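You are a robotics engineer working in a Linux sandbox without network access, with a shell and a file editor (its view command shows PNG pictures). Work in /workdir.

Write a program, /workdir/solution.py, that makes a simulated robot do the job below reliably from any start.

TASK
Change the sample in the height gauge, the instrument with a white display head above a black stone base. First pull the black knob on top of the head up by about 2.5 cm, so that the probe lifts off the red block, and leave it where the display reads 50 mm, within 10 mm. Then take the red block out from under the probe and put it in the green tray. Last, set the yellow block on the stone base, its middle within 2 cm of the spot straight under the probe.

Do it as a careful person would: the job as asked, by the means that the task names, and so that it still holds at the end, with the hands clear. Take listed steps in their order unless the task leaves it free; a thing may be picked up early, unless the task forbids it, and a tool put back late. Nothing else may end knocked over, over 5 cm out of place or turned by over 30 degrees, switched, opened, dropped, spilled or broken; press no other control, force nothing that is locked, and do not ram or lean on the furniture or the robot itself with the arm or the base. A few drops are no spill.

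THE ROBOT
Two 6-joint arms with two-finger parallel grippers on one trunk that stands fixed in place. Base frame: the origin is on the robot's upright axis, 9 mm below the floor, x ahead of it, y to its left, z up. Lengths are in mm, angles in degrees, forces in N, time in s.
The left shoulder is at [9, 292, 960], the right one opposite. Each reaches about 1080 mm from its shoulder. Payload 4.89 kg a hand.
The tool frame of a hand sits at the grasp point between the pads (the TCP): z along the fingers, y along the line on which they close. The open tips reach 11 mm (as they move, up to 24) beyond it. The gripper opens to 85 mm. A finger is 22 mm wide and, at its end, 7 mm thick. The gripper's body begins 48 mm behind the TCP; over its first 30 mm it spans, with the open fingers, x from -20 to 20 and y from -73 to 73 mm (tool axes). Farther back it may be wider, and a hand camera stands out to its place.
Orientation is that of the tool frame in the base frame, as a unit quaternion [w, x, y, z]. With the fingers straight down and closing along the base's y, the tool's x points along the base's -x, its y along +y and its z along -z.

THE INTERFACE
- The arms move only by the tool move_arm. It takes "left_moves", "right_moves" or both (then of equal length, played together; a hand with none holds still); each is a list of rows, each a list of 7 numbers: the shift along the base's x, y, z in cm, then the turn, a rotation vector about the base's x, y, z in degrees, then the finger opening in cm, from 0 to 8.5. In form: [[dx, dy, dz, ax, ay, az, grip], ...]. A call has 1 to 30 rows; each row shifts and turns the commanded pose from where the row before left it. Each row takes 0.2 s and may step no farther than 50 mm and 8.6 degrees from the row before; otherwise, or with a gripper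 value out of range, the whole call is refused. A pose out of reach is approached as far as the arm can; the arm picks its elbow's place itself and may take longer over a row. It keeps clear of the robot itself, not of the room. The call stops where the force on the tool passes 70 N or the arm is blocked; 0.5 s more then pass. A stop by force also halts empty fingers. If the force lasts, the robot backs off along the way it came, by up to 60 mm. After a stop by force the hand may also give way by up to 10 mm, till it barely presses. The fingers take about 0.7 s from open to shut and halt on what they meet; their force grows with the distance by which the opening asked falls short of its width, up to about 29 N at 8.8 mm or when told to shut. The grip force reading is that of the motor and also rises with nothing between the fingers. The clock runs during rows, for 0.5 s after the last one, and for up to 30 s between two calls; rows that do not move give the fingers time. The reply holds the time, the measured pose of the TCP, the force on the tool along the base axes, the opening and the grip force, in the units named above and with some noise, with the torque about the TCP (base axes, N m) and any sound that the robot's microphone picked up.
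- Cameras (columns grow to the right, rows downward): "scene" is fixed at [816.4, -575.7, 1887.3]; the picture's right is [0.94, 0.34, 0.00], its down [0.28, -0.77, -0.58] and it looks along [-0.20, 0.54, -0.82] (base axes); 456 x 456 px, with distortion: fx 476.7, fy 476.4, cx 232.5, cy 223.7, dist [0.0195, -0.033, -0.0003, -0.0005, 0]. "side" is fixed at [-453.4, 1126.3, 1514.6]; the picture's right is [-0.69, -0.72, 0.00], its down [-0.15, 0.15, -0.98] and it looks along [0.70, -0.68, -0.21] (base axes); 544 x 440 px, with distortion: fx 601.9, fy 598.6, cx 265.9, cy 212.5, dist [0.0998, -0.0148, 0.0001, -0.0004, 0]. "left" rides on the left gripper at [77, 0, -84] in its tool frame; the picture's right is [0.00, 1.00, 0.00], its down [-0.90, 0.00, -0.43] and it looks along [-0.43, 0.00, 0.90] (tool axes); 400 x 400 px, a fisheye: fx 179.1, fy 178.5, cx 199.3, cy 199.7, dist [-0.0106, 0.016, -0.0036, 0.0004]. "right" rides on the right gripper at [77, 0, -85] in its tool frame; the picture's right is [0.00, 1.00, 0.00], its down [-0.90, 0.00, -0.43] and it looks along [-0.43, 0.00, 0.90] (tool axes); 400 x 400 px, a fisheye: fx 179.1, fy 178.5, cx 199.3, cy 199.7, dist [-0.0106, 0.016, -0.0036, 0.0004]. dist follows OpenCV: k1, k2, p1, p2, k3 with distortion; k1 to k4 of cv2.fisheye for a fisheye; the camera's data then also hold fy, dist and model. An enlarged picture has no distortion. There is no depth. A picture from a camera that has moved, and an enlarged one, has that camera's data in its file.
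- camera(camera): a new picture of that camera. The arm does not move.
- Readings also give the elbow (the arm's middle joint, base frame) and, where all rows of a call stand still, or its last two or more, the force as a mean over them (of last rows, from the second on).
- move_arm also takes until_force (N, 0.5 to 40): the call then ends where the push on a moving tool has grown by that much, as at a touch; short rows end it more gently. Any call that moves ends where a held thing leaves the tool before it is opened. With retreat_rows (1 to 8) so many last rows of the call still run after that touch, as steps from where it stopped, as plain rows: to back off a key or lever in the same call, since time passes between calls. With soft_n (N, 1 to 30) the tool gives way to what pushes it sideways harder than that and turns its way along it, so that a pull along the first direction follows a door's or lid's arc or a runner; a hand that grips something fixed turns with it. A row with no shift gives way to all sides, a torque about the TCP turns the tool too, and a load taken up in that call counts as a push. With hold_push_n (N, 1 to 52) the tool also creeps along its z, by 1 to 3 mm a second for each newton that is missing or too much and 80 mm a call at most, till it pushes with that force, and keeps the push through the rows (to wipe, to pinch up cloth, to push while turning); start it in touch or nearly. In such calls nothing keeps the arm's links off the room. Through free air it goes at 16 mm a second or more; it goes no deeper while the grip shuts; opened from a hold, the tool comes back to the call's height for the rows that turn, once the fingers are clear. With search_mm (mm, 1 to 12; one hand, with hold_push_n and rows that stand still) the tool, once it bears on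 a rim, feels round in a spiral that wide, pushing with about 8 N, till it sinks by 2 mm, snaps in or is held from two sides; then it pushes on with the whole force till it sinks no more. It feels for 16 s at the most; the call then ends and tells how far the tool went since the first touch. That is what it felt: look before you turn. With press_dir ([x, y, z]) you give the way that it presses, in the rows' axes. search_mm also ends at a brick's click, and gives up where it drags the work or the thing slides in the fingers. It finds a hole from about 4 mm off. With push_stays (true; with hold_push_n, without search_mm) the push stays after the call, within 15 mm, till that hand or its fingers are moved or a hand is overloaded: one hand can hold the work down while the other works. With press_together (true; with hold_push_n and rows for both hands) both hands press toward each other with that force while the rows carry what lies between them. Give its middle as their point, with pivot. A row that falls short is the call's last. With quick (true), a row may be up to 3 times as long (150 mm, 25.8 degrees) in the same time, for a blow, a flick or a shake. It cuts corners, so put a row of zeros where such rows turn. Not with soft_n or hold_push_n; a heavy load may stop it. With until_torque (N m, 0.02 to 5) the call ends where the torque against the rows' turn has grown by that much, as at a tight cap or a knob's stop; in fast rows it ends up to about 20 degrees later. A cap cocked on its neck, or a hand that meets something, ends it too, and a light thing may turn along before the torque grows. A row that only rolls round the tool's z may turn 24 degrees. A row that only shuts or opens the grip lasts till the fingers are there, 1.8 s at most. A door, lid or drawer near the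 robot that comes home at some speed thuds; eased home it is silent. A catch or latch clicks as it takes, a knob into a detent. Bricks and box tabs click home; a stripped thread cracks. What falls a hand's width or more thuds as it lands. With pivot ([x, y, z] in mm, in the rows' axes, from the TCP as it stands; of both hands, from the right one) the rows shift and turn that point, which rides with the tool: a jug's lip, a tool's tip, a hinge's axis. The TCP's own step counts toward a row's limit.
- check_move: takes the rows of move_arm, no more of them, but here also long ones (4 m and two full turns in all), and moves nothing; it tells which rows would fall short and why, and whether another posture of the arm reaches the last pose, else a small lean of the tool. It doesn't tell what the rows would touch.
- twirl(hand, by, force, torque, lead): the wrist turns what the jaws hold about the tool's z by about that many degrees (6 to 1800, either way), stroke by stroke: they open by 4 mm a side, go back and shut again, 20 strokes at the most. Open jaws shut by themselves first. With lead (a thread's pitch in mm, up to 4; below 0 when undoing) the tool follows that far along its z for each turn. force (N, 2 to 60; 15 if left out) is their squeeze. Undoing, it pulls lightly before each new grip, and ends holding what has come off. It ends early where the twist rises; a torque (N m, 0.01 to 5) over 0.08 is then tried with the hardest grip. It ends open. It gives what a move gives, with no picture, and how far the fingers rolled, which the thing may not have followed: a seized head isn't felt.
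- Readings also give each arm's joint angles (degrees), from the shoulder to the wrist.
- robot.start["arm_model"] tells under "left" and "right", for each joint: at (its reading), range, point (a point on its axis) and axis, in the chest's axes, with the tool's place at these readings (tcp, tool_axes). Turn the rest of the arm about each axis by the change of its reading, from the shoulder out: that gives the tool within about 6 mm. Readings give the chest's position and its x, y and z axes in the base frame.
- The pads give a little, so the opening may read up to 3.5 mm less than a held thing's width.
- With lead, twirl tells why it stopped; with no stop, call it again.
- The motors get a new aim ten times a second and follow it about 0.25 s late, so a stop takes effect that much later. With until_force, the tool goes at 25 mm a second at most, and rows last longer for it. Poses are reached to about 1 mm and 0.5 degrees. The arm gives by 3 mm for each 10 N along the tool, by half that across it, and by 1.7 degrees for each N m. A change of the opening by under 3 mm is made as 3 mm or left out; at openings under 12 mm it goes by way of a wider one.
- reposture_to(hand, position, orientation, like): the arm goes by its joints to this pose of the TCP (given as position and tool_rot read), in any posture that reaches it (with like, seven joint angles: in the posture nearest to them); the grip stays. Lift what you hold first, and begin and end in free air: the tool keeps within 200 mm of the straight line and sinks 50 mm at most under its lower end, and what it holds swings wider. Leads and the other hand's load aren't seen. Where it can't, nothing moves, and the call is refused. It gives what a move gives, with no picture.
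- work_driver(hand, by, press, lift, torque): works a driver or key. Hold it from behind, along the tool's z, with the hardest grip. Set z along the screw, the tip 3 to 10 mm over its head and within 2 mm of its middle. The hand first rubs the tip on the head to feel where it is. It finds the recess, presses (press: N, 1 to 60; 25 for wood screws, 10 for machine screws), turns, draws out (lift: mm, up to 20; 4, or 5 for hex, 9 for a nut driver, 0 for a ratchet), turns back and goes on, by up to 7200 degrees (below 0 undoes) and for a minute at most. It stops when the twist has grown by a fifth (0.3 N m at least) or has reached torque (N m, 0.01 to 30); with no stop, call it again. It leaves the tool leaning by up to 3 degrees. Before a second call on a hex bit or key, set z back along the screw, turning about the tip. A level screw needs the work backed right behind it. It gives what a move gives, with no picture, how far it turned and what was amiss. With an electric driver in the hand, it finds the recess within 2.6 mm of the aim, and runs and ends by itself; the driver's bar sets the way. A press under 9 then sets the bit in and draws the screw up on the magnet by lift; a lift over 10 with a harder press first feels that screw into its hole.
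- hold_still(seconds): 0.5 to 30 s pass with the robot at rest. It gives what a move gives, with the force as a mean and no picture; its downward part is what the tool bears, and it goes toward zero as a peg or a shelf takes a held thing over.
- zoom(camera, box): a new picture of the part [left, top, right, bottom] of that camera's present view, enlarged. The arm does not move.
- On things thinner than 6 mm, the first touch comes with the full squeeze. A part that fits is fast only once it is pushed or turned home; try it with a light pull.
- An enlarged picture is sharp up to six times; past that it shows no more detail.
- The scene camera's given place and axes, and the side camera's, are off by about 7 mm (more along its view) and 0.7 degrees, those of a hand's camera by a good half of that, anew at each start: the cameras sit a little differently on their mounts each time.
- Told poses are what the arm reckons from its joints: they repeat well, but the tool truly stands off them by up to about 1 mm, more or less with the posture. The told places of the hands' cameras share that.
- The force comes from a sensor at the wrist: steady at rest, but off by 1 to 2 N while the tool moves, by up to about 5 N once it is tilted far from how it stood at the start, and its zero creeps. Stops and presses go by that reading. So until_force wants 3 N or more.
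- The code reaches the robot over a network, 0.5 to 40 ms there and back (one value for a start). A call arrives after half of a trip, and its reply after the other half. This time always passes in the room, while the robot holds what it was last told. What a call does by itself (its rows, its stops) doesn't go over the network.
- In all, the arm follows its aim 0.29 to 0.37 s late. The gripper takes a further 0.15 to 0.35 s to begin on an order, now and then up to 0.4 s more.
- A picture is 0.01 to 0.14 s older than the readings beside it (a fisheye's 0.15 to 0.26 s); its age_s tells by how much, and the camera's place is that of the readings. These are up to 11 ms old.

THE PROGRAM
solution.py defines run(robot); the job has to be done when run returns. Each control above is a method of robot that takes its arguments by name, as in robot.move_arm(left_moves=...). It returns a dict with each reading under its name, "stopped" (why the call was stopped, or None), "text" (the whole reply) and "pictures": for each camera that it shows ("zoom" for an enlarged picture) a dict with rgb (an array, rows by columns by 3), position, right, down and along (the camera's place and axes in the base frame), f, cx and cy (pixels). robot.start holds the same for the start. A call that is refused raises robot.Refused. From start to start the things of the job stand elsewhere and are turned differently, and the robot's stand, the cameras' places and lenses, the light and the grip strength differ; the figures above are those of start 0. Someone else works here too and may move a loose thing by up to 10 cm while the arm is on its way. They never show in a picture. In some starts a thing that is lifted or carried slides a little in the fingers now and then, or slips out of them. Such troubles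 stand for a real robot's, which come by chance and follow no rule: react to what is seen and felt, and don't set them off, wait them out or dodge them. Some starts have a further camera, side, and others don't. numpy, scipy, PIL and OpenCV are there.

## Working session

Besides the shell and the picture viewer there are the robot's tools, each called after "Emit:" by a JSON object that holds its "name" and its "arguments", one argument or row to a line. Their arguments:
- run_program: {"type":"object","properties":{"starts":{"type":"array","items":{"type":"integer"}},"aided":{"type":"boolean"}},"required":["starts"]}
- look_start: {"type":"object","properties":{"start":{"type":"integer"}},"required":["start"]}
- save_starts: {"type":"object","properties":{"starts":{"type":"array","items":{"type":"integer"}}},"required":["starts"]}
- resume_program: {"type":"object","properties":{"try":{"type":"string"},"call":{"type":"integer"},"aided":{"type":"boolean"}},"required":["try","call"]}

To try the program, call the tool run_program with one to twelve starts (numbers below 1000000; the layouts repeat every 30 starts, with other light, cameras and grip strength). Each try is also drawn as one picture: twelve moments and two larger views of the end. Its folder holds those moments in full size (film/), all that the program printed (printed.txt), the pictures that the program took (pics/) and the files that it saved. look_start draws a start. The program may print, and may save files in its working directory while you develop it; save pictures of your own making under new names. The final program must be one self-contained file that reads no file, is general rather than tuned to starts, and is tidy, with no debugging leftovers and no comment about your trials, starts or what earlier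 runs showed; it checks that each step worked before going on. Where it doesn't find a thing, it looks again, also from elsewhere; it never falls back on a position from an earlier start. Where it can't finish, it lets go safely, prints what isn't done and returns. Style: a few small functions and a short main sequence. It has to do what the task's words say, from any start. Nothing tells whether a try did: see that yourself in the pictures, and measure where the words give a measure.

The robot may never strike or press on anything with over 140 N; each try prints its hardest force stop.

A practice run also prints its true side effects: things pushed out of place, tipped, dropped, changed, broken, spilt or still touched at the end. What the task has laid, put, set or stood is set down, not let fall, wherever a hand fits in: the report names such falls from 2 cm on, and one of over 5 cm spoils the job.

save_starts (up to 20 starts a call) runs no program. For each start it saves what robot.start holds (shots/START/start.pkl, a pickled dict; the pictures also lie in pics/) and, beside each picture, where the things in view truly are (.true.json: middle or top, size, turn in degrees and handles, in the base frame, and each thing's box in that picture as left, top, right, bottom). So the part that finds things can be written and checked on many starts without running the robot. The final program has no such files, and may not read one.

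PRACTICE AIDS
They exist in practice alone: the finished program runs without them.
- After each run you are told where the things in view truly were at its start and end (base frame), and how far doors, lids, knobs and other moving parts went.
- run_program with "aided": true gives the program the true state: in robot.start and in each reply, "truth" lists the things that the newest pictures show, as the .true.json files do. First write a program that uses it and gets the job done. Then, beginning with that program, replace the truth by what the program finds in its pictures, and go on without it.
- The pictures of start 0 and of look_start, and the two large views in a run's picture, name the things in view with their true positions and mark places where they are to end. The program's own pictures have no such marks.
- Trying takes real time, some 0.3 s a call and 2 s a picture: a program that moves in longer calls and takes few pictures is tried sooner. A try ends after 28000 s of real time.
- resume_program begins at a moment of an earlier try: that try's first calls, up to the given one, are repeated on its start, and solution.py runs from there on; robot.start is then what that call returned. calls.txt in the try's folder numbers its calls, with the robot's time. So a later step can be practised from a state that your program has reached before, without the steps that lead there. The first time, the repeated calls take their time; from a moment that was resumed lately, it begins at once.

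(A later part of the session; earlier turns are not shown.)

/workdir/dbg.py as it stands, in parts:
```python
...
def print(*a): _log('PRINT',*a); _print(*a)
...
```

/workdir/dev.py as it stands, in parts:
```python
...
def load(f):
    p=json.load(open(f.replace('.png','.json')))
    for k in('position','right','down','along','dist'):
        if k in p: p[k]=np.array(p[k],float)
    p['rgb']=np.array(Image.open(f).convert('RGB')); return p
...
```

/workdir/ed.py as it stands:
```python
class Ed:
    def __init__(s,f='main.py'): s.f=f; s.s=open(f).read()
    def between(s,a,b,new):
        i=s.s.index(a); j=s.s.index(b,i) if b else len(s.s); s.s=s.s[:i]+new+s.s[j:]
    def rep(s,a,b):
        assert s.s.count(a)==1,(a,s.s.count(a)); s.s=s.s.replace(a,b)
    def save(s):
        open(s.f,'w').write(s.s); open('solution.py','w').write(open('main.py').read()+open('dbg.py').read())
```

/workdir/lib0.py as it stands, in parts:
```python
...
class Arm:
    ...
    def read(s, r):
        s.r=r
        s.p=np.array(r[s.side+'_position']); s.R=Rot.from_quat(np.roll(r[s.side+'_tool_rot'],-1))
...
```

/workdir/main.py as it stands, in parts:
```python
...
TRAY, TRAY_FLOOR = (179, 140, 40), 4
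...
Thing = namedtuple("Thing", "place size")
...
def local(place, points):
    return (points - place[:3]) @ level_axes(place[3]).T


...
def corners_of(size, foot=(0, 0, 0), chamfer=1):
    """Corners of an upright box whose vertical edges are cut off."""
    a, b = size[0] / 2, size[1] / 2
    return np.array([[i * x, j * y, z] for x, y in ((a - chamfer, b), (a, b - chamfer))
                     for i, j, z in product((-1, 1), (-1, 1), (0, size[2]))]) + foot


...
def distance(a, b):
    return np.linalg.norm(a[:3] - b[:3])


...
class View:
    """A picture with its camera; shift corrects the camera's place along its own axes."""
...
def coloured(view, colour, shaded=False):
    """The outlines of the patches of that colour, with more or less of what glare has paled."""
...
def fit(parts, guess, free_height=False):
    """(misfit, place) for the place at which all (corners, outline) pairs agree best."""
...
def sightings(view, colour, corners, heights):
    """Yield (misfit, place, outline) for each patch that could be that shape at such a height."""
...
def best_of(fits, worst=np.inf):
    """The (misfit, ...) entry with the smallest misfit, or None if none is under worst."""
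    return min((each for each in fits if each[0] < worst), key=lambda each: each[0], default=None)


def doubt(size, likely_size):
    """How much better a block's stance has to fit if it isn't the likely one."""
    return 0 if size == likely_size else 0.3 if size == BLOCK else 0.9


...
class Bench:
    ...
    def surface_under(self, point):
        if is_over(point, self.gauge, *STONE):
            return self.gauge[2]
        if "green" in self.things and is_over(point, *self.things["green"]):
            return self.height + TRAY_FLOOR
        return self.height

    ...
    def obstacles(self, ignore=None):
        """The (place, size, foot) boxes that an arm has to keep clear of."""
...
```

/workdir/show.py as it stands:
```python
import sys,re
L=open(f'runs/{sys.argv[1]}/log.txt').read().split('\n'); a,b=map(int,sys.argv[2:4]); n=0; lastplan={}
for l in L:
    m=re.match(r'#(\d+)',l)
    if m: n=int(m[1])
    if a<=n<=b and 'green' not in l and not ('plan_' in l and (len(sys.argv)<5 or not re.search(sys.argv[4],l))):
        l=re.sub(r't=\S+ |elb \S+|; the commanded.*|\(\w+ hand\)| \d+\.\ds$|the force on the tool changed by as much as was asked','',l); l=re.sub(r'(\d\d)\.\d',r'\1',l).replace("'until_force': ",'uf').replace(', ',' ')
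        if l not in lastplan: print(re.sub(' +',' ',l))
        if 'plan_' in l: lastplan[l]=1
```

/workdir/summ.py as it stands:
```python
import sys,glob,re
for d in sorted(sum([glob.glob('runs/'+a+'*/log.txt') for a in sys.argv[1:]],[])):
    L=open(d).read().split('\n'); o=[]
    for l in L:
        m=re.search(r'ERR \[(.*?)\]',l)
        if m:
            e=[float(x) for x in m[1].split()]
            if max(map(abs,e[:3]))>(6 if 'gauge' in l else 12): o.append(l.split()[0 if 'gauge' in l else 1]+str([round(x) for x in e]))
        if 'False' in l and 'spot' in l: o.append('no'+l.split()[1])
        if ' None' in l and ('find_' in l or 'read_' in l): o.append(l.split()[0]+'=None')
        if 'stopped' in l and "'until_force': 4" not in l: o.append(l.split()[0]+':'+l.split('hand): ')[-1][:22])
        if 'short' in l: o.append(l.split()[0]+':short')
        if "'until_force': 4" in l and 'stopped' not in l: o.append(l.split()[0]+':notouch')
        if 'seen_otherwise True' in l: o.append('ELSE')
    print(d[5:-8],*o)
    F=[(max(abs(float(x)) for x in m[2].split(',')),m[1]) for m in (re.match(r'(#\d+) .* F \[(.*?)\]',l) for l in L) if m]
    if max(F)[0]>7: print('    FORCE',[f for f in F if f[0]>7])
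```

```bash
cd /workdir && cat > /tmp/e.py <<'EOF'
from ed import Ed
e=Ed()
e.rep('''    core = levels[1 if shaded else 0]
''','''    core = levels[1 if shaded or colour == "yellow" else 0]
''')
e.between('''        likely_size = self.things[colour].size if''','''    def obstacles(''','''        noted, found = self.things.get(colour), []
        likely_size = noted.size if noted else sizes[0]
        for size in sizes:
            for misfit, place, _ in sightings(view, colour, corners_of(size, chamfer=chamfer), heights):
                floating = size != TRAY and place[2] != self.surface_under(place)
                if distance(place, self.gauge) < 750:
                    found.append((misfit + 3 * floating + doubt(size, likely_size), Thing(place, size)))
        _, seen = best_of(found, 4) or (None, None)
        if seen and not (noted and only_confirms(view, seen, noted)):
            self.things[colour] = seen
        return seen is not None

''')
e.rep('''def crossings(''','''def only_confirms(view, seen, noted):
    """Whether a view is too distant to improve on a thing's noted place."""
    return distance(seen.place, view.eye) > 700 and distance(seen.place, noted.place) < 35


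def crossings(''')
e.save()
EOF
PYTHONPATH=. python3 /tmp/e.py && (timeout 570 python3 ev_low.py 037 036| head -60)
```

```text
139
036_start22 #107 red want False got False off 1 h 40 -> 40 err 1 1.3 0.4 1.9 0.1s
036_start22 #110 red want False got False off 1 h 40 -> 40 err 1 0.7 0.7 2.2 0.1s
036_start22 #177 yellow want False got False off 1 h 22 -> 22 err 1 1.3 7.7 11.1 0.1s
036_start22 #197 yellow want False got False off 2 h 50 -> 50 err 2 0.8 1.8 0.3 0.1s
036_start22 #200 yellow want False got False off 2 h 50 -> 50 err 2 1.2 2.1 0.8 0.1s
036_start24 #107 red want True got True off 8 h 40 -> 40 err 4 2.0 0.8 3.6 0.1s
036_start24 #109 red want False got False off 4 h 40 -> 40 err 4 2.0 0.8 3.6 0.1s
036_start24 #119 red want False got False off 3 h 40 -> 40 err 3 2.8 1.1 3.9 0.1s
036_start24 #122 red want False got True off 3 h 40 -> 40 err 17 5.6 1.1 4.9 0.1s
036_start24 #142 red want False got False off 3 h 40 -> 40 err 3 2.8 1.1 3.9 0.1s
036_start24 #145 red want False got False off 3 h 40 -> 40 err 3 5.7 0.9 4.8 0.1s
036_start24 #238 yellow want False got False off 3 h 50 -> 50 err 3 0.8 1.8 0.4 0.1s
036_start24 #241 yellow want False got False off 3 h 50 -> 50 err 3 1.6 2.1 1.1 0.1s
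036_start25 #106 red want False got False off 2 h 40 -> 40 err 2 1.4 0.4 1.8 0.1s
036_start25 #109 red want False got False off 2 h 40 -> 40 err 2 0.9 0.7 2.2 0.1s
036_start4 #138 yellow want False got False off 1 h 22 -> 22 err 1 1.4 6.3 8.3 0.1s
037_start101 #69 red want True got True off 58 h 22 -> 22 err 16 1.2 5.8 9.4 0.1s
037_start102 #98 red want False got False off 4 h 40 -> 40 err 4 1.3 0.4 1.9 0.1s
037_start102 #101 red want False got False off 4 h 40 -> 40 err 4 0.6 0.7 2.1 0.1s
037_start104 #68 red want False got True off 2 h 22 -> 22 err 19 0.9 6.3 9.9 0.1s
037_start104 #72 red want True got False off 19 h 22 -> 22 err 19 0.8 2.6 5.2 0.2s
037_start104 #126 yellow want True got True off 72 h 22 -> 22 err 4 0.8 5.0 7.3 0.1s
037_start104 #137 yellow want True got True off 20 h 22 -> 22 err 3 0.9 5.5 7.7 0.1s
037_start104 #149 yellow want True got True off 20 h 22 -> 22 err 3 1.0 5.6 7.8 0.1s
037_start104 #160 yellow want True got True off 20 h 22 -> 22 err 3 1.0 5.6 7.8 0.1s
037_start104 #171 yellow want True got True off 20 h 22 -> 22 err 2 0.9 5.5 7.7 0.1s
037_start104 #182 yellow want True got True off 20 h 22 -> 22 err 3 0.9 5.6 7.7 0.1s
037_start104 #193 yellow want True got True off 20 h 22 -> 22 err 3 0.9 5.6 7.7 0.1s
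037_start104 #205 yellow want True got True off 20 h 22 -> 22 err 3 0.9 5.6 7.7 0.1s
037_start104 #216 yellow want True got True off 20 h 22 -> 22 err 3 1.0 5.6 7.8 0.1s
037_start104 #227 yellow want True got True off 20 h 22 -> 22 err 3 0.9 5.5 7.7 0.1s
037_start104 #238 yellow want True got True off 20 h 22 -> 22 err 2 0.8 5.5 7.7 0.1s
037_start104 #249 yellow want True got True off 20 h 22 -> 22 err 3 1.0 5.5 7.7 0.1s
037_start104 #260 yellow want True got True off 20 h 22 -> 22 err 2 0.7 5.3 7.6 0.1s
037_start104 #271 yellow want True got True off 20 h 22 -> 22 err 3 1.0 5.6 7.8 0.1s
037_start104 #282 yellow want True got True off 20 h 22 -> 22 err 3 1.0 5.7 7.8 0.1s
037_start104 #295 yellow want True got True off 20 h 22 -> 22 err 3 1.0 5.6 7.7 0.1s
037_start104 #306 yellow want True got True off 20 h 22 -> 22 err 3 0.9 5.6 7.8 0.1s
037_start106 #64 red want False got False off 3 h 22 -> 22 err 3 1.8 6.6 8.6 0.1s
037_start106 #97 yellow want False got False off 1 h 22 -> 22 err 1 2.8 7.6 9.7 0.1s
037_start107 #68 red want False got False off 5 h 22 -> 22 err 5 1.4 6.5 9.8 0.1s
037_start107 #96 yellow want True got True off 59 h 22 -> 22 err 5 0.5 4.6 7.0 0.1s
037_start108 #66 red want True got True off 50 h 22 -> 22 err 6 0.7 5.1 6.6 0.1s
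037_start109 #67 red want False got False off 2 h 22 -> 22 err 2 1.5 4.7 7.2 0.1s
037_start109 #96 yellow want False got False off 1 h 22 -> 22 err 1 2.3 7.4 9.5 0.1s
037_start110 #94 yellow want True got True off 70 h 22 -> 22 err 8 0.4 4.5 6.9 0.1s
037_start111 #115 yellow want False got False off 2 h 22 -> 22 err 2 1.4 6.4 8.5 0.1s
```

```bash
cd /workdir && python3 - <<'EOF'
import pickle
from main import *
np.set_printoptions(precision=1,suppress=True,linewidth=200)
for d,n,c in(('037_start104',68,'red'),('036_start24',122,'red'),('037_start101',69,'red'),('037_start106',97,'yellow')):
    p={p['n']:p for p in pickle.load(open(f'runs/{d}/views.pkl','rb'))}[n]; v=View(p['pic'],p['shift']); t=Thing(*p['things'][c])
    print(d,n)
    for o in coloured(v,c,True):
        if .07<o.extents.mean()<.6:
            print('  ',round(o.extents.mean(),2),[(round(m,1),local(t.place,pl[:3])[:2],round(pl[3]-t.place[3])) for m,pl in(fit([(corners_of(t.size,chamfer=4),o)],t.place+(0,0,0,k)) for k in(0,90))])
EOF
```

```text
037_start104 68
   0.19 [(np.float64(1.7), array([2.9, 0.5]), 7), (np.float64(1.1), array([-3. , -0.3]), 90)]
   0.2 [(np.float64(1.8), array([ 1.5, -0.1]), 2), (np.float64(1.0), array([-5. ,  0.4]), 92)]
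   0.22 [(np.float64(2.7), array([-9.,  0.]), -9), (np.float64(0.9), array([-16.3,   2.4]), 98)]
036_start24 122
   0.23 [(np.float64(1.1), array([18.9, -1.6]), -3), (np.float64(4.5), array([-13. ,  -0.2]), 87)]
   0.24 [(np.float64(1.1), array([ 5.6, -1. ]), -4), (np.float64(4.5), array([-15.1,  -0.3]), 87)]
   0.24 [(np.float64(1.1), array([ 3.5, -0.9]), -4), (np.float64(4.5), array([-14.3,  -0.2]), 88)]
037_start101 69
   0.11 [(np.float64(3.6), array([61., 34.]), 5), (np.float64(1.6), array([48.4, 31.8]), 101)]
   0.14 [(np.float64(1.7), array([40. , 27.5]), 16), (np.float64(1.2), array([35.2, 23.5]), 77)]
   0.15 [(np.float64(2.1), array([29.8, 26. ]), 15), (np.float64(1.3), array([24.8, 21.6]), 83)]
037_start106 97
   0.13 [(np.float64(3.4), array([0.5, 0.3]), 0), (np.float64(3.4), array([-2. ,  0.5]), 90)]
   0.13 [(np.float64(2.8), array([-1.6,  0.2]), 0), (np.float64(3.3), array([-3.8,  0.4]), 90)]
```

```bash
cd /workdir && cat > /tmp/e.py <<'EOF'
from ed import Ed
e=Ed()
e.rep('''            if distance(place, noted.place) < 150:
                found.append((misfit + doubt(size, noted.size), Thing(place, size)))
    best = best_of(found, 2.5)
''','''            moved = distance(place, noted.place)
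            if moved < 150:
                found.append((misfit + doubt(size, noted.size) + 0.5 * (moved > 14), Thing(place, size)))
    best = best_of(found, 3)
''')
e.save()
EOF
PYTHONPATH=. python3 /tmp/e.py && (timeout 570 python3 ev_low.py 037 036 024 022 | grep -E "want True got False|want False got True|^[0-9]+$" | head -40)
```

```text
200
037_start104 #72 red want True got False off 19 h 22 -> 22 err 19 0.8 2.6 5.2 0.2s
```

```bash
cd /workdir && (time python3 ev_spot.py 037 024 022) > /tmp/spot.txt 2>&1; head -70 /tmp/spot.txt
```

```text
1086
022_start32 93 left red 22 55 22 431 18
022_start48 59 right yellow 12 60 50 294 67
024_start41 83 left red 1 1 40 149 42
024_start41 96 left red 6 0 40 168 28
024_start41 110 left red 6 2 40 190 24
024_start41 123 left red 7 2 40 191 24
024_start43 62 right yellow 6 75 50 278 83
024_start45 126 right red 25 68 22 598 26
024_start46 97 scene yellow 39 89 40 1531 69
037_start102 88 right red 3 0 40 161 39
037_start102 98 right red 3 1 40 192 64
037_start103 89 right red 26 3 22 379 20
037_start107 82 left yellow 11 35 50 175 71
037_start108 61 right yellow 12 65 50 289 69
037_start108 72 right yellow 11 65 50 232 72
037_start109 45 right yellow 16 7 50 290 66
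037_start109 62 right yellow 20 16 50 305 61
037_start110 63 left yellow 11 55 50 280 73
037_start111 87 scene red 6 59 50 1130 55
037_start111 90 left green 28 7 40 436 18

real	4m48.234s
user	9m15.431s
sys	0m3.766s
```

Emit:
{"name": "run_program", "arguments": {
  "starts": [104,112,113,114,115,116,117,118,119,120,121,122],
  "aided": true
}}

```text
start 104: the program ran to its end; ended at 190 s after 127 calls; force stops 0; side effects: none; picture: runs/038_start104/film.png
truly, at the start (base frame, mm): height gauge probe middle [593.0, -621.0, 1063.0], slid to 46.4 (shut 0.0, open 70.0); test block middle [593.0, -621.0, 895.0], turned -134.0 degrees; finished parts tray middle [545.0, -1019.0, 869.0], turned 89.0 degrees; marked drilling block middle [463.0, -691.0, 860.0], turned 48.0 degrees; height gauge anvil top [593.0, -621.0, 884.0], turned -134.0 degrees
truly, at the end (base frame, mm): height gauge probe middle [593.0, -621.0, 1088.0], slid to 21.2 (shut 0.0, open 70.0); test block middle [551.0, -1019.0, 864.0], turned -95.0 degrees; finished parts tray middle [545.0, -1019.0, 869.0], turned 89.0 degrees; marked drilling block middle [589.0, -618.0, 895.0], turned -44.0 degrees; height gauge anvil top [593.0, -621.0, 884.0], turned -134.0 degrees
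truly, parts that move: height gauge probe slides from 0 (shut) to 70 (open) mm: 46.4 at the start, 21.1 to 46.4 on the way, 21.2 at the end; height gauge zero button slides from 0 (shut) to 3 (open) mm: -0 at the start, -0 to -0 on the way, -0 at the end; bend tester lever turns from 0 (shut) to 70 (open) degrees: -0 at the start, -0 to -0 on the way, -0 at the end; test bars drawer slides from 0 (shut) to 340 (open) mm: 0 at the start, 0 to 0 on the way, 0 at the end; bend tester zero button slides from 0 (shut) to 3 (open) mm: -0 at the start, -0 to -0 on the way, -0 at the end; bend tester ram slides from 0 (shut) to 50 (open) mm: -0 at the start, -0 to -0 on the way, -0 at the end; bench vice jaw slides from 0 (shut) to 45 (open) mm: 0 at the start, 0 to 0 on the way, 0 at the end; nozzles drawer slides from 0 (shut) to 340 (open) mm: 0 at the start, 0 to 0 on the way, 0 at the end
Trying again: the yellow block doesn't lie as it seemed to
The sample is changed.

start 112: the program ran to its end; ended at 200 s after 135 calls; force stops 0; side effects: none; picture: runs/038_start112/film.png
truly, at the start (base frame, mm): height gauge probe middle [886.0, 244.0, 1067.0], slid to 46.4 (shut 0.0, open 70.0); test block middle [886.0, 244.0, 899.0], turned -88.0 degrees; finished parts tray middle [893.0, -177.0, 873.0], turned -72.0 degrees; marked drilling block middle [737.0, 7.0, 864.0], turned 167.0 degrees; height gauge anvil top [886.0, 244.0, 888.0], turned -88.0 degrees
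truly, at the end (base frame, mm): height gauge probe middle [886.0, 244.0, 1092.0], slid to 21.2 (shut 0.0, open 70.0); test block middle [913.0, -171.0, 868.0], turned -95.0 degrees; finished parts tray middle [893.0, -177.0, 873.0], turned -72.0 degrees; marked drilling block middle [886.0, 245.0, 899.0], turned -178.0 degrees; height gauge anvil top [886.0, 244.0, 888.0], turned -88.0 degrees
truly, parts that move: height gauge probe slides from 0 (shut) to 70 (open) mm: 46.4 at the start, 21.1 to 46.5 on the way, 21.2 at the end; height gauge zero button slides from 0 (shut) to 3 (open) mm: -0 at the start, -0 to -0 on the way, -0 at the end; bend tester lever turns from 0 (shut) to 70 (open) degrees: -0 at the start, -0 to -0 on the way, -0 at the end; bend tester zero button slides from 0 (shut) to 3 (open) mm: -0 at the start, -0 to -0 on the way, -0 at the end; bend tester ram slides from 0 (shut) to 50 (open) mm: -0 at the start, -0 to -0 on the way, -0 at the end; test bars drawer slides from 0 (shut) to 340 (open) mm: 0 at the start, 0 to 0 on the way, 0 at the end; bench vice jaw slides from 0 (shut) to 45 (open) mm: 0 at the start, 0 to 0 on the way, 0 at the end; bench vice handle turns from 0 (shut) to 360 (open) degrees: 0 at the start, 0 to 0 on the way, 0 at the end
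Trying again: the yellow block wasn't between the fingers
The sample is changed.

start 113: the program ran to its end; ended at 204 s after 134 calls; force stops 0; side effects: none; picture: runs/038_start113/film.png
truly, at the start (base frame, mm): height gauge probe middle [738.0, 79.0, 1072.0], slid to 46.4 (shut 0.0, open 70.0); test block middle [738.0, 79.0, 904.0], turned -89.0 degrees; finished parts tray middle [896.0, -317.0, 878.0], turned 83.0 degrees; marked drilling block middle [712.0, -99.0, 869.0], turned 34.0 degrees; height gauge anvil top [738.0, 79.0, 893.0], turned -89.0 degrees
truly, at the end (base frame, mm): height gauge probe middle [737.0, 79.0, 1098.0], slid to 20.8 (shut 0.0, open 70.0); test block middle [914.0, -319.0, 873.0], turned 156.0 degrees; finished parts tray middle [896.0, -317.0, 878.0], turned 83.0 degrees; marked drilling block middle [737.0, 77.0, 904.0], turned 91.0 degrees; height gauge anvil top [737.0, 79.0, 893.0], turned -89.0 degrees; height gauge zero button middle [710.0, 79.0, 1054.0], slid to -0.0 (shut 0.0, open 3.0)
truly, parts that move: height gauge probe slides from 0 (shut) to 70 (open) mm: 46.4 at the start, 20.7 to 46.4 on the way, 20.8 at the end; height gauge zero button slides from 0 (shut) to 3 (open) mm: -0 at the start, -0 to -0 on the way, -0 at the end; bench vice jaw slides from 0 (shut) to 45 (open) mm: 0 at the start, 0 to 0 on the way, 0 at the end; bench vice handle turns from 0 (shut) to 360 (open) degrees: 0 at the start, 0 to 0 on the way, 0 at the end; test bars drawer slides from 0 (shut) to 340 (open) mm: 0 at the start, 0 to 0 on the way, 0 at the end; nozzles drawer slides from 0 (shut) to 340 (open) mm: 0 at the start, 0 to 0 on the way, 0 at the end
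Trying again: the red block doesn't lie as it seemed to
The sample is changed.

start 114: the program ran to its end; ended at 192 s after 133 calls; force stops 0; side effects: none; picture: runs/038_start114/film.png
truly, at the start (base frame, mm): height gauge probe middle [763.0, 155.0, 1059.0], slid to 46.4 (shut 0.0, open 70.0); test block middle [763.0, 155.0, 891.0], turned -86.0 degrees; finished parts tray middle [945.0, -36.0, 865.0], turned 63.0 degrees; marked drilling block middle [657.0, -97.0, 856.0], turned -14.0 degrees; height gauge anvil top [763.0, 155.0, 880.0], turned -86.0 degrees
truly, at the end (base frame, mm): height gauge probe middle [763.0, 155.0, 1084.0], slid to 21.3 (shut 0.0, open 70.0); test block middle [962.0, -46.0, 860.0], turned -112.0 degrees; finished parts tray middle [945.0, -36.0, 865.0], turned 63.0 degrees; marked drilling block middle [764.0, 153.0, 891.0], turned 5.0 degrees; height gauge anvil top [763.0, 155.0, 880.0], turned -86.0 degrees
truly, parts that move: height gauge probe slides from 0 (shut) to 70 (open) mm: 46.4 at the start, 21.3 to 46.6 on the way, 21.3 at the end; height gauge zero button slides from 0 (shut) to 3 (open) mm: -0 at the start, -0 to -0 on the way, -0 at the end; test bars drawer slides from 0 (shut) to 340 (open) mm: 0 at the start, 0 to 0 on the way, 0 at the end; bend tester lever turns from 0 (shut) to 70 (open) degrees: -0 at the start, -0 to -0 on the way, -0 at the end; bench vice jaw slides from 0 (shut) to 45 (open) mm: 0 at the start, 0 to 0 on the way, 0 at the end; nozzles drawer slides from 0 (shut) to 340 (open) mm: 0 at the start, 0 to 0 on the way, 0 at the end; bench vice handle turns from 0 (shut) to 360 (open) degrees: 0 at the start, 0 to 0 on the way, 0 at the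 end
Trying again: the block slipped out of the fingers
The sample is changed.

start 115: the program ran to its end; ended at 245 s after 160 calls; force stops 0; side effects: none; picture: runs/038_start115/film.png
truly, at the start (base frame, mm): height gauge probe middle [806.0, 194.0, 1060.0], slid to 46.4 (shut 0.0, open 70.0); test block middle [806.0, 194.0, 892.0], turned -86.0 degrees; finished parts tray middle [1034.0, -184.0, 866.0], turned 32.0 degrees; marked drilling block middle [723.0, -63.0, 857.0], turned -54.0 degrees; height gauge anvil top [806.0, 194.0, 881.0], turned -86.0 degrees
truly, at the end (base frame, mm): height gauge probe middle [806.0, 194.0, 1086.0], slid to 20.5 (shut 0.0, open 70.0); test block middle [1046.0, -202.0, 861.0], turned -123.0 degrees; finished parts tray middle [1034.0, -184.0, 866.0], turned 32.0 degrees; marked drilling block middle [807.0, 194.0, 892.0], turned -87.0 degrees; height gauge anvil top [806.0, 194.0, 881.0], turned -86.0 degrees
truly, parts that move: height gauge probe slides from 0 (shut) to 70 (open) mm: 46.4 at the start, 20.4 to 46.5 on the way, 20.5 at the end; height gauge zero button slides from 0 (shut) to 3 (open) mm: -0 at the start, -0 to -0 on the way, -0 at the end; bend tester lever turns from 0 (shut) to 70 (open) degrees: -0 at the start, -0 to -0 on the way, -0 at the end; bend tester zero button slides from 0 (shut) to 3 (open) mm: -0 at the start, -0 to -0 on the way, -0 at the end; bend tester ram slides from 0 (shut) to 50 (open) mm: -0 at the start, -0 to -0 on the way, -0 at the end; test bars drawer slides from 0 (shut) to 340 (open) mm: 0 at the start, 0 to 0 on the way, 0 at the end; bench vice jaw slides from 0 (shut) to 45 (open) mm: 0 at the start, 0 to 0 on the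 way, 0 at the end; nozzles drawer slides from 0 (shut) to 340 (open) mm: 0 at the start, 0 to 0 on the way, 0 at the end
Trying again: the block slipped out of the fingers
The sample is changed.

start 116: the program ran to its end; ended at 207 s after 129 calls; force stops 0; side effects: none; picture: runs/038_start116/film.png
truly, at the start (base frame, mm): height gauge probe middle [658.0, 251.0, 1074.0], slid to 46.4 (shut 0.0, open 70.0); test block middle [658.0, 251.0, 906.0], turned -84.0 degrees; finished parts tray middle [998.0, -69.0, 880.0], turned 47.0 degrees; marked drilling block middle [601.0, 16.0, 871.0], turned -156.0 degrees; height gauge anvil top [658.0, 251.0, 895.0], turned -84.0 degrees
truly, at the end (base frame, mm): height gauge probe middle [658.0, 251.0, 1099.0], slid to 20.5 (shut 0.0, open 70.0); test block middle [1014.0, -81.0, 875.0], turned -115.0 degrees; finished parts tray middle [998.0, -69.0, 880.0], turned 47.0 degrees; marked drilling block middle [661.0, 250.0, 906.0], turned -174.0 degrees; height gauge anvil top [658.0, 251.0, 895.0], turned -84.0 degrees; height gauge zero button middle [630.0, 248.0, 1056.0], slid to -0.0 (shut 0.0, open 3.0)
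truly, parts that move: height gauge probe slides from 0 (shut) to 70 (open) mm: 46.4 at the start, 20.5 to 46.5 on the way, 20.5 at the end; height gauge zero button slides from 0 (shut) to 3 (open) mm: -0 at the start, -0 to -0 on the way, -0 at the end; bend tester lever turns from 0 (shut) to 70 (open) degrees: -0 at the start, -0 to -0 on the way, -0 at the end; test bars drawer slides from 0 (shut) to 340 (open) mm: 0 at the start, 0 to 0 on the way, 0 at the end; bench vice jaw slides from 0 (shut) to 45 (open) mm: 0 at the start, 0 to 0 on the way, 0 at the end; nozzles drawer slides from 0 (shut) to 340 (open) mm: 0 at the start, 0 to 0 on the way, 0 at the end; bench vice handle turns from 0 (shut) to 360 (open) degrees: 0 at the start, 0 to 0 on the way, 0 at the end
The sample is changed.

start 117: the program ran to its end; ended at 185 s after 125 calls; force stops 0; side effects: none; picture: runs/038_start117/film.png
truly, at the start (base frame, mm): height gauge probe middle [732.0, -588.0, 1060.0], slid to 46.4 (shut 0.0, open 70.0); test block middle [732.0, -588.0, 892.0], turned -142.0 degrees; finished parts tray middle [600.0, -1034.0, 866.0], turned -131.0 degrees; marked drilling block middle [477.0, -690.0, 857.0], turned -20.0 degrees; height gauge anvil top [732.0, -588.0, 881.0], turned -142.0 degrees; height gauge zero button middle [715.0, -566.0, 1042.0], slid to -0.0 (shut 0.0, open 3.0)
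truly, at the end (base frame, mm): height gauge probe middle [732.0, -588.0, 1086.0], slid to 20.5 (shut 0.0, open 70.0); test block middle [603.0, -1038.0, 861.0], turned -139.0 degrees; finished parts tray middle [600.0, -1034.0, 866.0], turned -131.0 degrees; marked drilling block middle [732.0, -588.0, 892.0], turned 38.0 degrees; height gauge anvil top [732.0, -588.0, 881.0], turned -142.0 degrees; height gauge zero button middle [715.0, -566.0, 1042.0], slid to -0.0 (shut 0.0, open 3.0)
truly, parts that move: height gauge probe slides from 0 (shut) to 70 (open) mm: 46.4 at the start, 20.5 to 46.5 on the way, 20.5 at the end; height gauge zero button slides from 0 (shut) to 3 (open) mm: -0 at the start, -0 to -0 on the way, -0 at the end; test bars drawer slides from 0 (shut) to 340 (open) mm: 0 at the start, 0 to 0 on the way, 0 at the end; bend tester lever turns from 0 (shut) to 70 (open) degrees: -0 at the start, -0 to -0 on the way, -0 at the end; bend tester zero button slides from 0 (shut) to 3 (open) mm: -0 at the start, -0 to -0 on the way, -0 at the end; bend tester ram slides from 0 (shut) to 50 (open) mm: -0 at the start, -0 to -0 on the way, -0 at the end; bench vice jaw slides from 0 (shut) to 45 (open) mm: 0 at the start, 0 to 0 on the way, 0 at the end; nozzles drawer slides from 0 (shut) to 340 (open) mm: 0 at the start, 0 to 0 on the way, 0 at the end
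The sample is changed.

start 118: the program ran to its end; ended at 197 s after 126 calls; force stops 0; side effects: none; picture: runs/038_start118/film.png
truly, at the start (base frame, mm): height gauge probe middle [779.0, -389.0, 1063.0], slid to 46.4 (shut 0.0, open 70.0); test block middle [779.0, -389.0, 896.0], turned -129.0 degrees; finished parts tray middle [451.0, -644.0, 870.0], turned 50.0 degrees; marked drilling block middle [615.0, -389.0, 861.0], turned 101.0 degrees; height gauge anvil top [779.0, -389.0, 885.0], turned -129.0 degrees
truly, at the end (base frame, mm): height gauge probe middle [779.0, -389.0, 1088.0], slid to 21.3 (shut 0.0, open 70.0); test block middle [465.0, -659.0, 865.0], turned -137.0 degrees; finished parts tray middle [451.0, -644.0, 870.0], turned 50.0 degrees; marked drilling block middle [778.0, -391.0, 896.0], turned 50.0 degrees; height gauge anvil top [779.0, -389.0, 885.0], turned -129.0 degrees
truly, parts that move: height gauge probe slides from 0 (shut) to 70 (open) mm: 46.4 at the start, 21.2 to 46.6 on the way, 21.3 at the end; height gauge zero button slides from 0 (shut) to 3 (open) mm: -0 at the start, -0 to -0 on the way, -0 at the end; bend tester lever turns from 0 (shut) to 70 (open) degrees: -0 at the start, -0 to -0 on the way, -0 at the end; test bars drawer slides from 0 (shut) to 340 (open) mm: 0 at the start, 0 to 0 on the way, 0 at the end; bend tester ram slides from 0 (shut) to 50 (open) mm: -0 at the start, -0 to -0 on the way, -0 at the end; bend tester zero button slides from 0 (shut) to 3 (open) mm: -0 at the start, -0 to -0 on the way, -0 at the end; bench vice jaw slides from 0 (shut) to 45 (open) mm: 0 at the start, 0 to 0 on the way, 0 at the end; bench vice handle turns from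 0 (shut) to 360 (open) degrees: 0 at the start, 0 to 0 on the way, 0 at the end
Trying again: the red block doesn't lie as it seemed to
The sample is changed.

start 119: the program ran to its end; ended at 177 s after 118 calls; force stops 0; side effects: none; picture: runs/038_start119/film.png
truly, at the start (base frame, mm): height gauge probe middle [745.0, -385.0, 1065.0], slid to 46.4 (shut 0.0, open 70.0); test block middle [745.0, -385.0, 898.0], turned -129.0 degrees; finished parts tray middle [758.0, -834.0, 872.0], turned 8.0 degrees; marked drilling block middle [617.0, -459.0, 863.0], turned 64.0 degrees; height gauge anvil top [745.0, -385.0, 887.0], turned -129.0 degrees
truly, at the end (base frame, mm): height gauge probe middle [745.0, -385.0, 1091.0], slid to 20.4 (shut 0.0, open 70.0); test block middle [762.0, -855.0, 867.0], turned -166.0 degrees; finished parts tray middle [758.0, -834.0, 872.0], turned 8.0 degrees; marked drilling block middle [744.0, -386.0, 898.0], turned 50.0 degrees; height gauge anvil top [745.0, -385.0, 887.0], turned -129.0 degrees
truly, parts that move: height gauge probe slides from 0 (shut) to 70 (open) mm: 46.4 at the start, 20.4 to 46.6 on the way, 20.4 at the end; height gauge zero button slides from 0 (shut) to 3 (open) mm: -0 at the start, -0 to -0 on the way, -0 at the end; test bars drawer slides from 0 (shut) to 340 (open) mm: 0 at the start, 0 to 0 on the way, 0 at the end; bend tester lever turns from 0 (shut) to 70 (open) degrees: -0 at the start, -0 to -0 on the way, -0 at the end; bench vice jaw slides from 0 (shut) to 45 (open) mm: 0 at the start, 0 to 0 on the way, 0 at the end; nozzles drawer slides from 0 (shut) to 340 (open) mm: 0 at the start, 0 to 0 on the way, 0 at the end; bench vice handle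 turns from 0 (shut) to 360 (open) degrees: 0 at the start, 0 to 0 on the way, 0 at the end
The sample is changed.

start 120: the program ran to its end; ended at 186 s after 125 calls; force stops 0; side effects: none; picture: runs/038_start120/film.png
truly, at the start (base frame, mm): height gauge probe middle [829.0, 122.0, 1070.0], slid to 46.4 (shut 0.0, open 70.0); test block middle [829.0, 122.0, 903.0], turned -89.0 degrees; finished parts tray middle [962.0, -132.0, 877.0], turned -9.0 degrees; marked drilling block middle [757.0, -19.0, 868.0], turned 30.0 degrees; height gauge anvil top [829.0, 122.0, 892.0], turned -89.0 degrees
truly, at the end (base frame, mm): height gauge probe middle [829.0, 122.0, 1096.0], slid to 20.9 (shut 0.0, open 70.0); test block middle [965.0, -108.0, 872.0], turned -11.0 degrees; finished parts tray middle [962.0, -132.0, 877.0], turned -9.0 degrees; marked drilling block middle [826.0, 122.0, 903.0], turned 1.0 degrees; height gauge anvil top [829.0, 122.0, 892.0], turned -89.0 degrees
truly, parts that move: height gauge probe slides from 0 (shut) to 70 (open) mm: 46.4 at the start, 20.8 to 46.4 on the way, 20.9 at the end; height gauge zero button slides from 0 (shut) to 3 (open) mm: -0 at the start, -0 to -0 on the way, -0 at the end; test bars drawer slides from 0 (shut) to 340 (open) mm: 0 at the start, 0 to 0 on the way, 0 at the end; bend tester lever turns from 0 (shut) to 70 (open) degrees: -0 at the start, -0 to -0 on the way, -0 at the end; bench vice jaw slides from 0 (shut) to 45 (open) mm: 0 at the start, 0 to 0 on the way, 0 at the end; nozzles drawer slides from 0 (shut) to 340 (open) mm: 0 at the start, 0 to 0 on the way, 0 at the end; bench vice handle turns from 0 (shut) to 360 (open) degrees: 0 at the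 start, 0 to 0 on the way, 0 at the end
Trying again: the yellow block doesn't lie as it seemed to
The sample is changed.

start 121: the program ran to its end; ended at 223 s after 146 calls; force stops 0; side effects: none; picture: runs/038_start121/film.png
truly, at the start (base frame, mm): height gauge probe middle [741.0, 240.0, 1069.0], slid to 46.4 (shut 0.0, open 70.0); test block middle [741.0, 240.0, 901.0], turned -84.0 degrees; finished parts tray middle [730.0, -71.0, 875.0], turned 3.0 degrees; marked drilling block middle [643.0, 42.0, 866.0], turned 113.0 degrees; height gauge anvil top [741.0, 240.0, 890.0], turned -84.0 degrees; height gauge zero button middle [713.0, 237.0, 1051.0], slid to -0.0 (shut 0.0, open 3.0)
truly, at the end (base frame, mm): height gauge probe middle [741.0, 240.0, 1095.0], slid to 20.3 (shut 0.0, open 70.0); test block middle [733.0, -93.0, 870.0], turned -156.0 degrees; finished parts tray middle [730.0, -71.0, 875.0], turned 3.0 degrees; marked drilling block middle [741.0, 239.0, 901.0], turned -173.0 degrees; height gauge anvil top [741.0, 240.0, 890.0], turned -84.0 degrees; height gauge zero button middle [713.0, 237.0, 1051.0], slid to -0.0 (shut 0.0, open 3.0)
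truly, parts that move: height gauge probe slides from 0 (shut) to 70 (open) mm: 46.4 at the start, 20 to 46.5 on the way, 20.3 at the end; height gauge zero button slides from 0 (shut) to 3 (open) mm: -0 at the start, -0 to -0 on the way, -0 at the end; bend tester lever turns from 0 (shut) to 70 (open) degrees: -0 at the start, -0 to -0 on the way, -0 at the end; test bars drawer slides from 0 (shut) to 340 (open) mm: 0 at the start, 0 to 0 on the way, 0 at the end; bend tester zero button slides from 0 (shut) to 3 (open) mm: -0 at the start, -0 to -0 on the way, -0 at the end; bend tester ram slides from 0 (shut) to 50 (open) mm: -0 at the start, -0 to -0 on the way, -0 at the end; bench vice jaw slides from 0 (shut) to 45 (open) mm: 0 at the start, 0 to 0 on the way, 0 at the end; bench vice handle turns from 0 (shut) to 360 (open) degrees: 0 at the start, 0 to 0 on the way, 0 at the end
Trying again: the red block doesn't lie as it seemed to
The sample is changed.

start 122: the program ran to its end; ended at 175 s after 118 calls; force stops 0; side effects: none; picture: runs/038_start122/film.png
truly, at the start (base frame, mm): height gauge probe middle [1065.0, 533.0, 1056.0], slid to 46.4 (shut 0.0, open 70.0); test block middle [1065.0, 533.0, 888.0], turned -131.0 degrees; finished parts tray middle [967.0, 106.0, 862.0], turned 0.0 degrees; marked drilling block middle [918.0, 408.0, 853.0], turned -52.0 degrees; height gauge anvil top [1065.0, 533.0, 877.0], turned -131.0 degrees
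truly, at the end (base frame, mm): height gauge probe middle [1065.0, 533.0, 1082.0], slid to 20.4 (shut 0.0, open 70.0); test block middle [967.0, 88.0, 857.0], turned -170.0 degrees; finished parts tray middle [967.0, 106.0, 862.0], turned 0.0 degrees; marked drilling block middle [1064.0, 534.0, 888.0], turned -40.0 degrees; height gauge anvil top [1065.0, 533.0, 877.0], turned -131.0 degrees
truly, parts that move: height gauge probe slides from 0 (shut) to 70 (open) mm: 46.4 at the start, 20.3 to 46.5 on the way, 20.4 at the end; height gauge zero button slides from 0 (shut) to 3 (open) mm: -0 at the start, -0 to -0 on the way, -0 at the end; test bars drawer slides from 0 (shut) to 340 (open) mm: 0 at the start, 0 to 0 on the way, 0 at the end; bench vice jaw slides from 0 (shut) to 45 (open) mm: 0 at the start, 0 to 0 on the way, 0 at the end; bench vice handle turns from 0 (shut) to 360 (open) degrees: 0 at the start, 0 to 0 on the way, 0 at the end; nozzles drawer slides from 0 (shut) to 340 (open) mm: 0 at the start, 0 to 0 on the way, 0 at the end
The sample is changed.
```

```bash
cd /workdir && cp main.py main_v6.bak; python3 summ.py 038 | sed 's/ nogreen//g' | cut -c1-250; awk 'length>100' main.py | wc -l; awk 'length>104' main.py; python3 - <<'EOF'
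import ast,re
s=open('main.py').read(); t=ast.parse(s)
names=set()
for n in ast.walk(t):
    if isinstance(n,(ast.FunctionDef,ast.ClassDef)): names.add(n.name)
    if isinstance(n,ast.Name) and isinstance(n.ctx,ast.Store): names.add(n.id)
    if isinstance(n,ast.alias): names.add(n.asname or n.name)
    if isinstance(n,ast.Attribute) and isinstance(n.ctx,ast.Store): names.add(n.attr)
print([n for n in names if len(re.findall(r'\b'+n+r'\b',s))<2])
EOF
```

```text
038_start104 find_vice=None noyellow ELSE
038_start112 noyellow yellow[13, 28, 1, 2] noyellow yellow[13, 28, 1, 2] ELSE
038_start113 ELSE nored red[-23, 4, 2, -84] noyellow
038_start114 noyellow noyellow #100:the held thing left th
038_start115 noyellow #103:the held thing left th
038_start116 noyellow
038_start117 noyellow noyellow
038_start118 ELSE nored noyellow
038_start119 noyellow
038_start120 ELSE
038_start121 ELSE #79:the force on the tool 
038_start122 noyellow
19
                    for _, place, seen in sightings(view, "blue", corners, [gauge[2] - STONE_HEIGHT])], 7)
        arm, [shifted(pose, -60, 0, 15), shifted(pose, up=HOVER), pose, shifted(pose, -DRAG)], OPEN, colour))
    gaps = np.min([box_distance(points, *box) for box in bench.obstacles() if box[1:] != BENCH_TOP], axis=0)
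                found.append((misfit + doubt(size, noted.size) + 0.5 * (moved > 14), Thing(place, size)))
['run']
```

```bash
cd /workdir && python3 show.py 038_start112 80 112 "plan_block" | head -50; echo; python3 show.py 038_start121 64 92 "plan_grasp|plan_drag" | grep -v camera | head -44; grep -c "" runs/038_start115/log.txt; grep heading runs/038*/log.txt
```

```text
#80 left 3r {uf10} [851 -166 933] F [-0.4 -1.2 -0.4] o 71 
#81 left 2r [851 -165 993] F [-0.3 -1.4 -0.4] o 71 
#83 camera left
 spot red True [ 914 -171 858 -4.8] (40 50 22) ERR [ 1.3 -0.7 1.1 0.2]
#85 camera left
 spot yellow False
#86 camera scene
 spot yellow True [ 749 35. 853 -101] (40 50 22) ERR [12 28. 0.8 1.8]
 plan_block_view left 1.0 [769 31 983 -11 44. ]
#87 left 7r [769 30 983] F [0.1 -1.5 0.0] o 71 
#89 camera left
 spot yellow True [736 7.7 854 77] (40 50 22) ERR [-0.6 0.7 1.1 0.8]
#91 camera left
 spot yellow True [ 736 7.7 854 -102] (40 50 22) ERR [-0.6 0.7 1.1 0.8]
 plan_block_view left 1.0 [755 3.5 984 -12 44. ]
#92 left 1r [756 3.5 984] F [-0.4 -0.5 -0.2] o 71 
#94 camera left
 spot yellow True [736. 7.5 854 75] (40 50 22) ERR [-1. 0.5 1.1 -1.4]
#95 left 7r [756 3.5 983] F [-0.4 -0.5 0.2] o 61 
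#96 left 3r [683 20 923] F [0.2 -0.7 0.1] o 61 
#98 camera left
 seen_otherwise False
#99 left 3r {uf6} [726 10 880] F [-0.5 -1.1 -0.2] o 61 
 ~ mark [761 -44 864] 167 [853 875]
#101 camera left
 seen_otherwise True
#102 left 7r [726 9.9 880] F [-0.1 -0.9 -0.2] o 61 
#103 left 3r {uf10} [677 22 929] F [0.4 -0.8 -0.7] o 61 
PRINT Trying again: the yellow block wasn't between the fingers
#105 camera left
 spot yellow True [760. -45 854 74. ] (40 50 22) ERR [-1. -1.1 1.1 -3. ]
 plan_block_view left 1.0 [779 -50 984 -16. 44. ]
#106 left 4r [779 -50 984] F [-0.7 -0.9 0.0] o 61 
#108 camera left
 spot yellow True [760 -44 854 76] (40 50 22) ERR [-0.3 -0.5 1.1 -0.1]
#109 left 7r [779 -50 984] F [-0.8 -0.5 -0.3] o 61 
#110 left 3r [708 -32 923] F [0.2 -1.1 0.3] o 61 
#112 camera left
 seen_otherwise False

 spot red True [739. 239 890 6.3] (40 50 22) ERR [-2. -0.7 0.6 0.3]
 plan_grasp left -3.0 [729. 238 917 6.3 46. ]
 plan_drag left -37 [725 192. 926 5.1 69. ]
#65 left 7r [659 232 1120] F [-0.4 -1.3 -0.1] o 72 
#66 left 5r [685 233 959] F [0.3 -0.8 -0.2] o 72 
 ~ test [766 268 901] -84 [890 912]
 ~ test [782 285 901] -84 [890 912]
 seen_otherwise True
PRINT Trying again: the red block doesn't lie as it seemed to
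 spot red True [775. 282 890 5.3] (40 50 22) ERR [-7. -2.9 0.6 -0.7]
 plan_grasp left -66 [769 284 917 -24 58. ]
 plan_drag left -23 [777 328 927 -10 55. ]
 plan_grasp right -1000 None
 plan_drag right -32 [741 247 927 -25 62. ]
#71 left 4r [621 265 1039] F [0.0 -1.2 -0.3] o 72 
#72 left 4r [696 296 1120] F [-0.6 -1.5 -0.5] o 72 
 spot red True [780 283 890 8.8] (40 50 22) ERR [-1.1 -1.6 0.6 2.8]
 plan_grasp left -1000 None
 plan_drag left -23 [782 329 927 -10 55. ]
#75 left 7r [696 296 1120] F [-0.5 -1.4 -0.4] o 85 
#76 left 3r [640 318 1057] F [-0.2 -1.6 0.1] o 85 
#77 left 5r [724 341 942] F [-0.1 -1.6 0.0] o 85 
#78 left 2r {uf5} [782 329 936] F [-0.6 -1.2 -0.4] o 85 
#79 left 15r {uf3} [783 330 926] F [-0.2 -1.9 0.5] o 85 stopped in row 13 : 
#80 left 1r [783 330 927] F [0.6 -1.1 4.1] o 85 
#81 left 14r [744 336 927] F [2.2 -1.6 4.6] o 85 
 ~ test [744 291 901] -84 [890 912]
#82 left 7r [744 336 927] F [2.3 -1.7 4.6] o 85 
#83 left 3r {uf10} [687 347 964] F [0.2 -1.5 -0.5] o 85 
 ~ test [740 292 901] -84 [890 912]
#84 left 3r [621 321 1042] F [-0.3 -1.3 -0.4] o 84 
#85 left 4r [697 296 1120] F [-0.7 -1.3 -0.5] o 85 
 spot red True [739 290 890 7.1] (40 50 22) ERR [-0.7 -1.5 0.6 1.1]
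 plan_grasp left -11 [733 291 917 -12 46. ]
 plan_drag left -23 [724 246 927 -10 55. ]
 plan_grasp right -13 [730 290 917 -2.9 52. ]
 plan_drag right -24 [720. 332 927 16 55. ]
#88 left 2r [661 308 1120] F [-0.2 -1.3 -0.3] o 84 
 spot red True [738 290 890 8.9] (40 50 22) ERR [-1.2 -1.1 0.6 2.9]
 plan_grasp left -11 [732 292 917 -11 46. ]
 plan_drag left -23 [723 247. 927 -10 55. ]
#91 left 7r [661 308 1120] F [-0.4 -1.5 -0.4] o 81 
#92 left 5r [690 300 958] F [-0.9 -1.3 0.2] o 81 
265
runs/038_start115/log.txt:  heading_to_foot Thing(place=array([732. ,  58.4, 846.2,  17.7]), size=(22, 50, 40)) 0.0s
```

```bash
cd /workdir && awk 'length>100{print NR": "$0}' main.py
```

```text
227:     return [seen for level in levels for seen in outlines(view, strength - level, trim, core - level)]
312:                     for _, place, seen in sightings(view, "blue", corners, [gauge[2] - STONE_HEIGHT])], 7)
417:         self.base = np.add(robot.start["arm_model"][side]["point"][0], robot.start["chest position"])
428:         _, y, z = Rotation.from_quat(np.roll(self.reply[self.side + "_tool_rot"], -1)).apply(np.eye(3))
466:         """(centres for each pose, radii) of spheres that fill the hand, the wrist and the forearm."""
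522:         return View(self.robot.zoom(camera=self.side, box=box)["pictures"]["zoom"], self.camera_shift)
553:             sizes, chamfer, heights = STANCES, 4, [self.height, self.height + TRAY_FLOOR, self.gauge[2]]
557:             for misfit, place, _ in sightings(view, colour, corners_of(size, chamfer=chamfer), heights):
560:                     found.append((misfit + 3 * floating + doubt(size, likely_size), Thing(place, size)))
738:                    bench.room(arm, [pose, *way_out(bench, pose)], hold_on(block, pose).width, colour))
757:         arm, [shifted(pose, -60, 0, 15), shifted(pose, up=HOVER), pose, shifted(pose, -DRAG)], OPEN, colour))
766:         return spot[0] + abs(turn) / 40 + slant(arm, tilt) / 2 + 15 * hindrances + 30 * topples, pose
783:     gaps = np.min([box_distance(points, *box) for box in bench.obstacles() if box[1:] != BENCH_TOP], axis=0)
795:         arm, [shifted(pose, up=HOVER), pose, drawn_back(pose, 75)], BLOCK[1] + FINGER_PLAY, "yellow"))
906:     for seen, size, turn in product(coloured(bench.arm.look(), colour, shaded=True), STANCES, (0, 90)):
908:             misfit, place = fit([(corners_of(size, chamfer=4), seen)], noted.place + (0, 0, 0, turn))
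911:                 found.append((misfit + doubt(size, noted.size) + 0.5 * (moved > 14), Thing(place, size)))
1012:     arm.reach(max(ends, key=lambda end: min(AMPLE_ROOM, bench.room(arm, [(arm.pose + end) / 2, end]))),
1032:                lambda arm: plan_gauge_view(bench, arm).merit + plan_knob(bench, arm, BLOCK[2]).merit)
```

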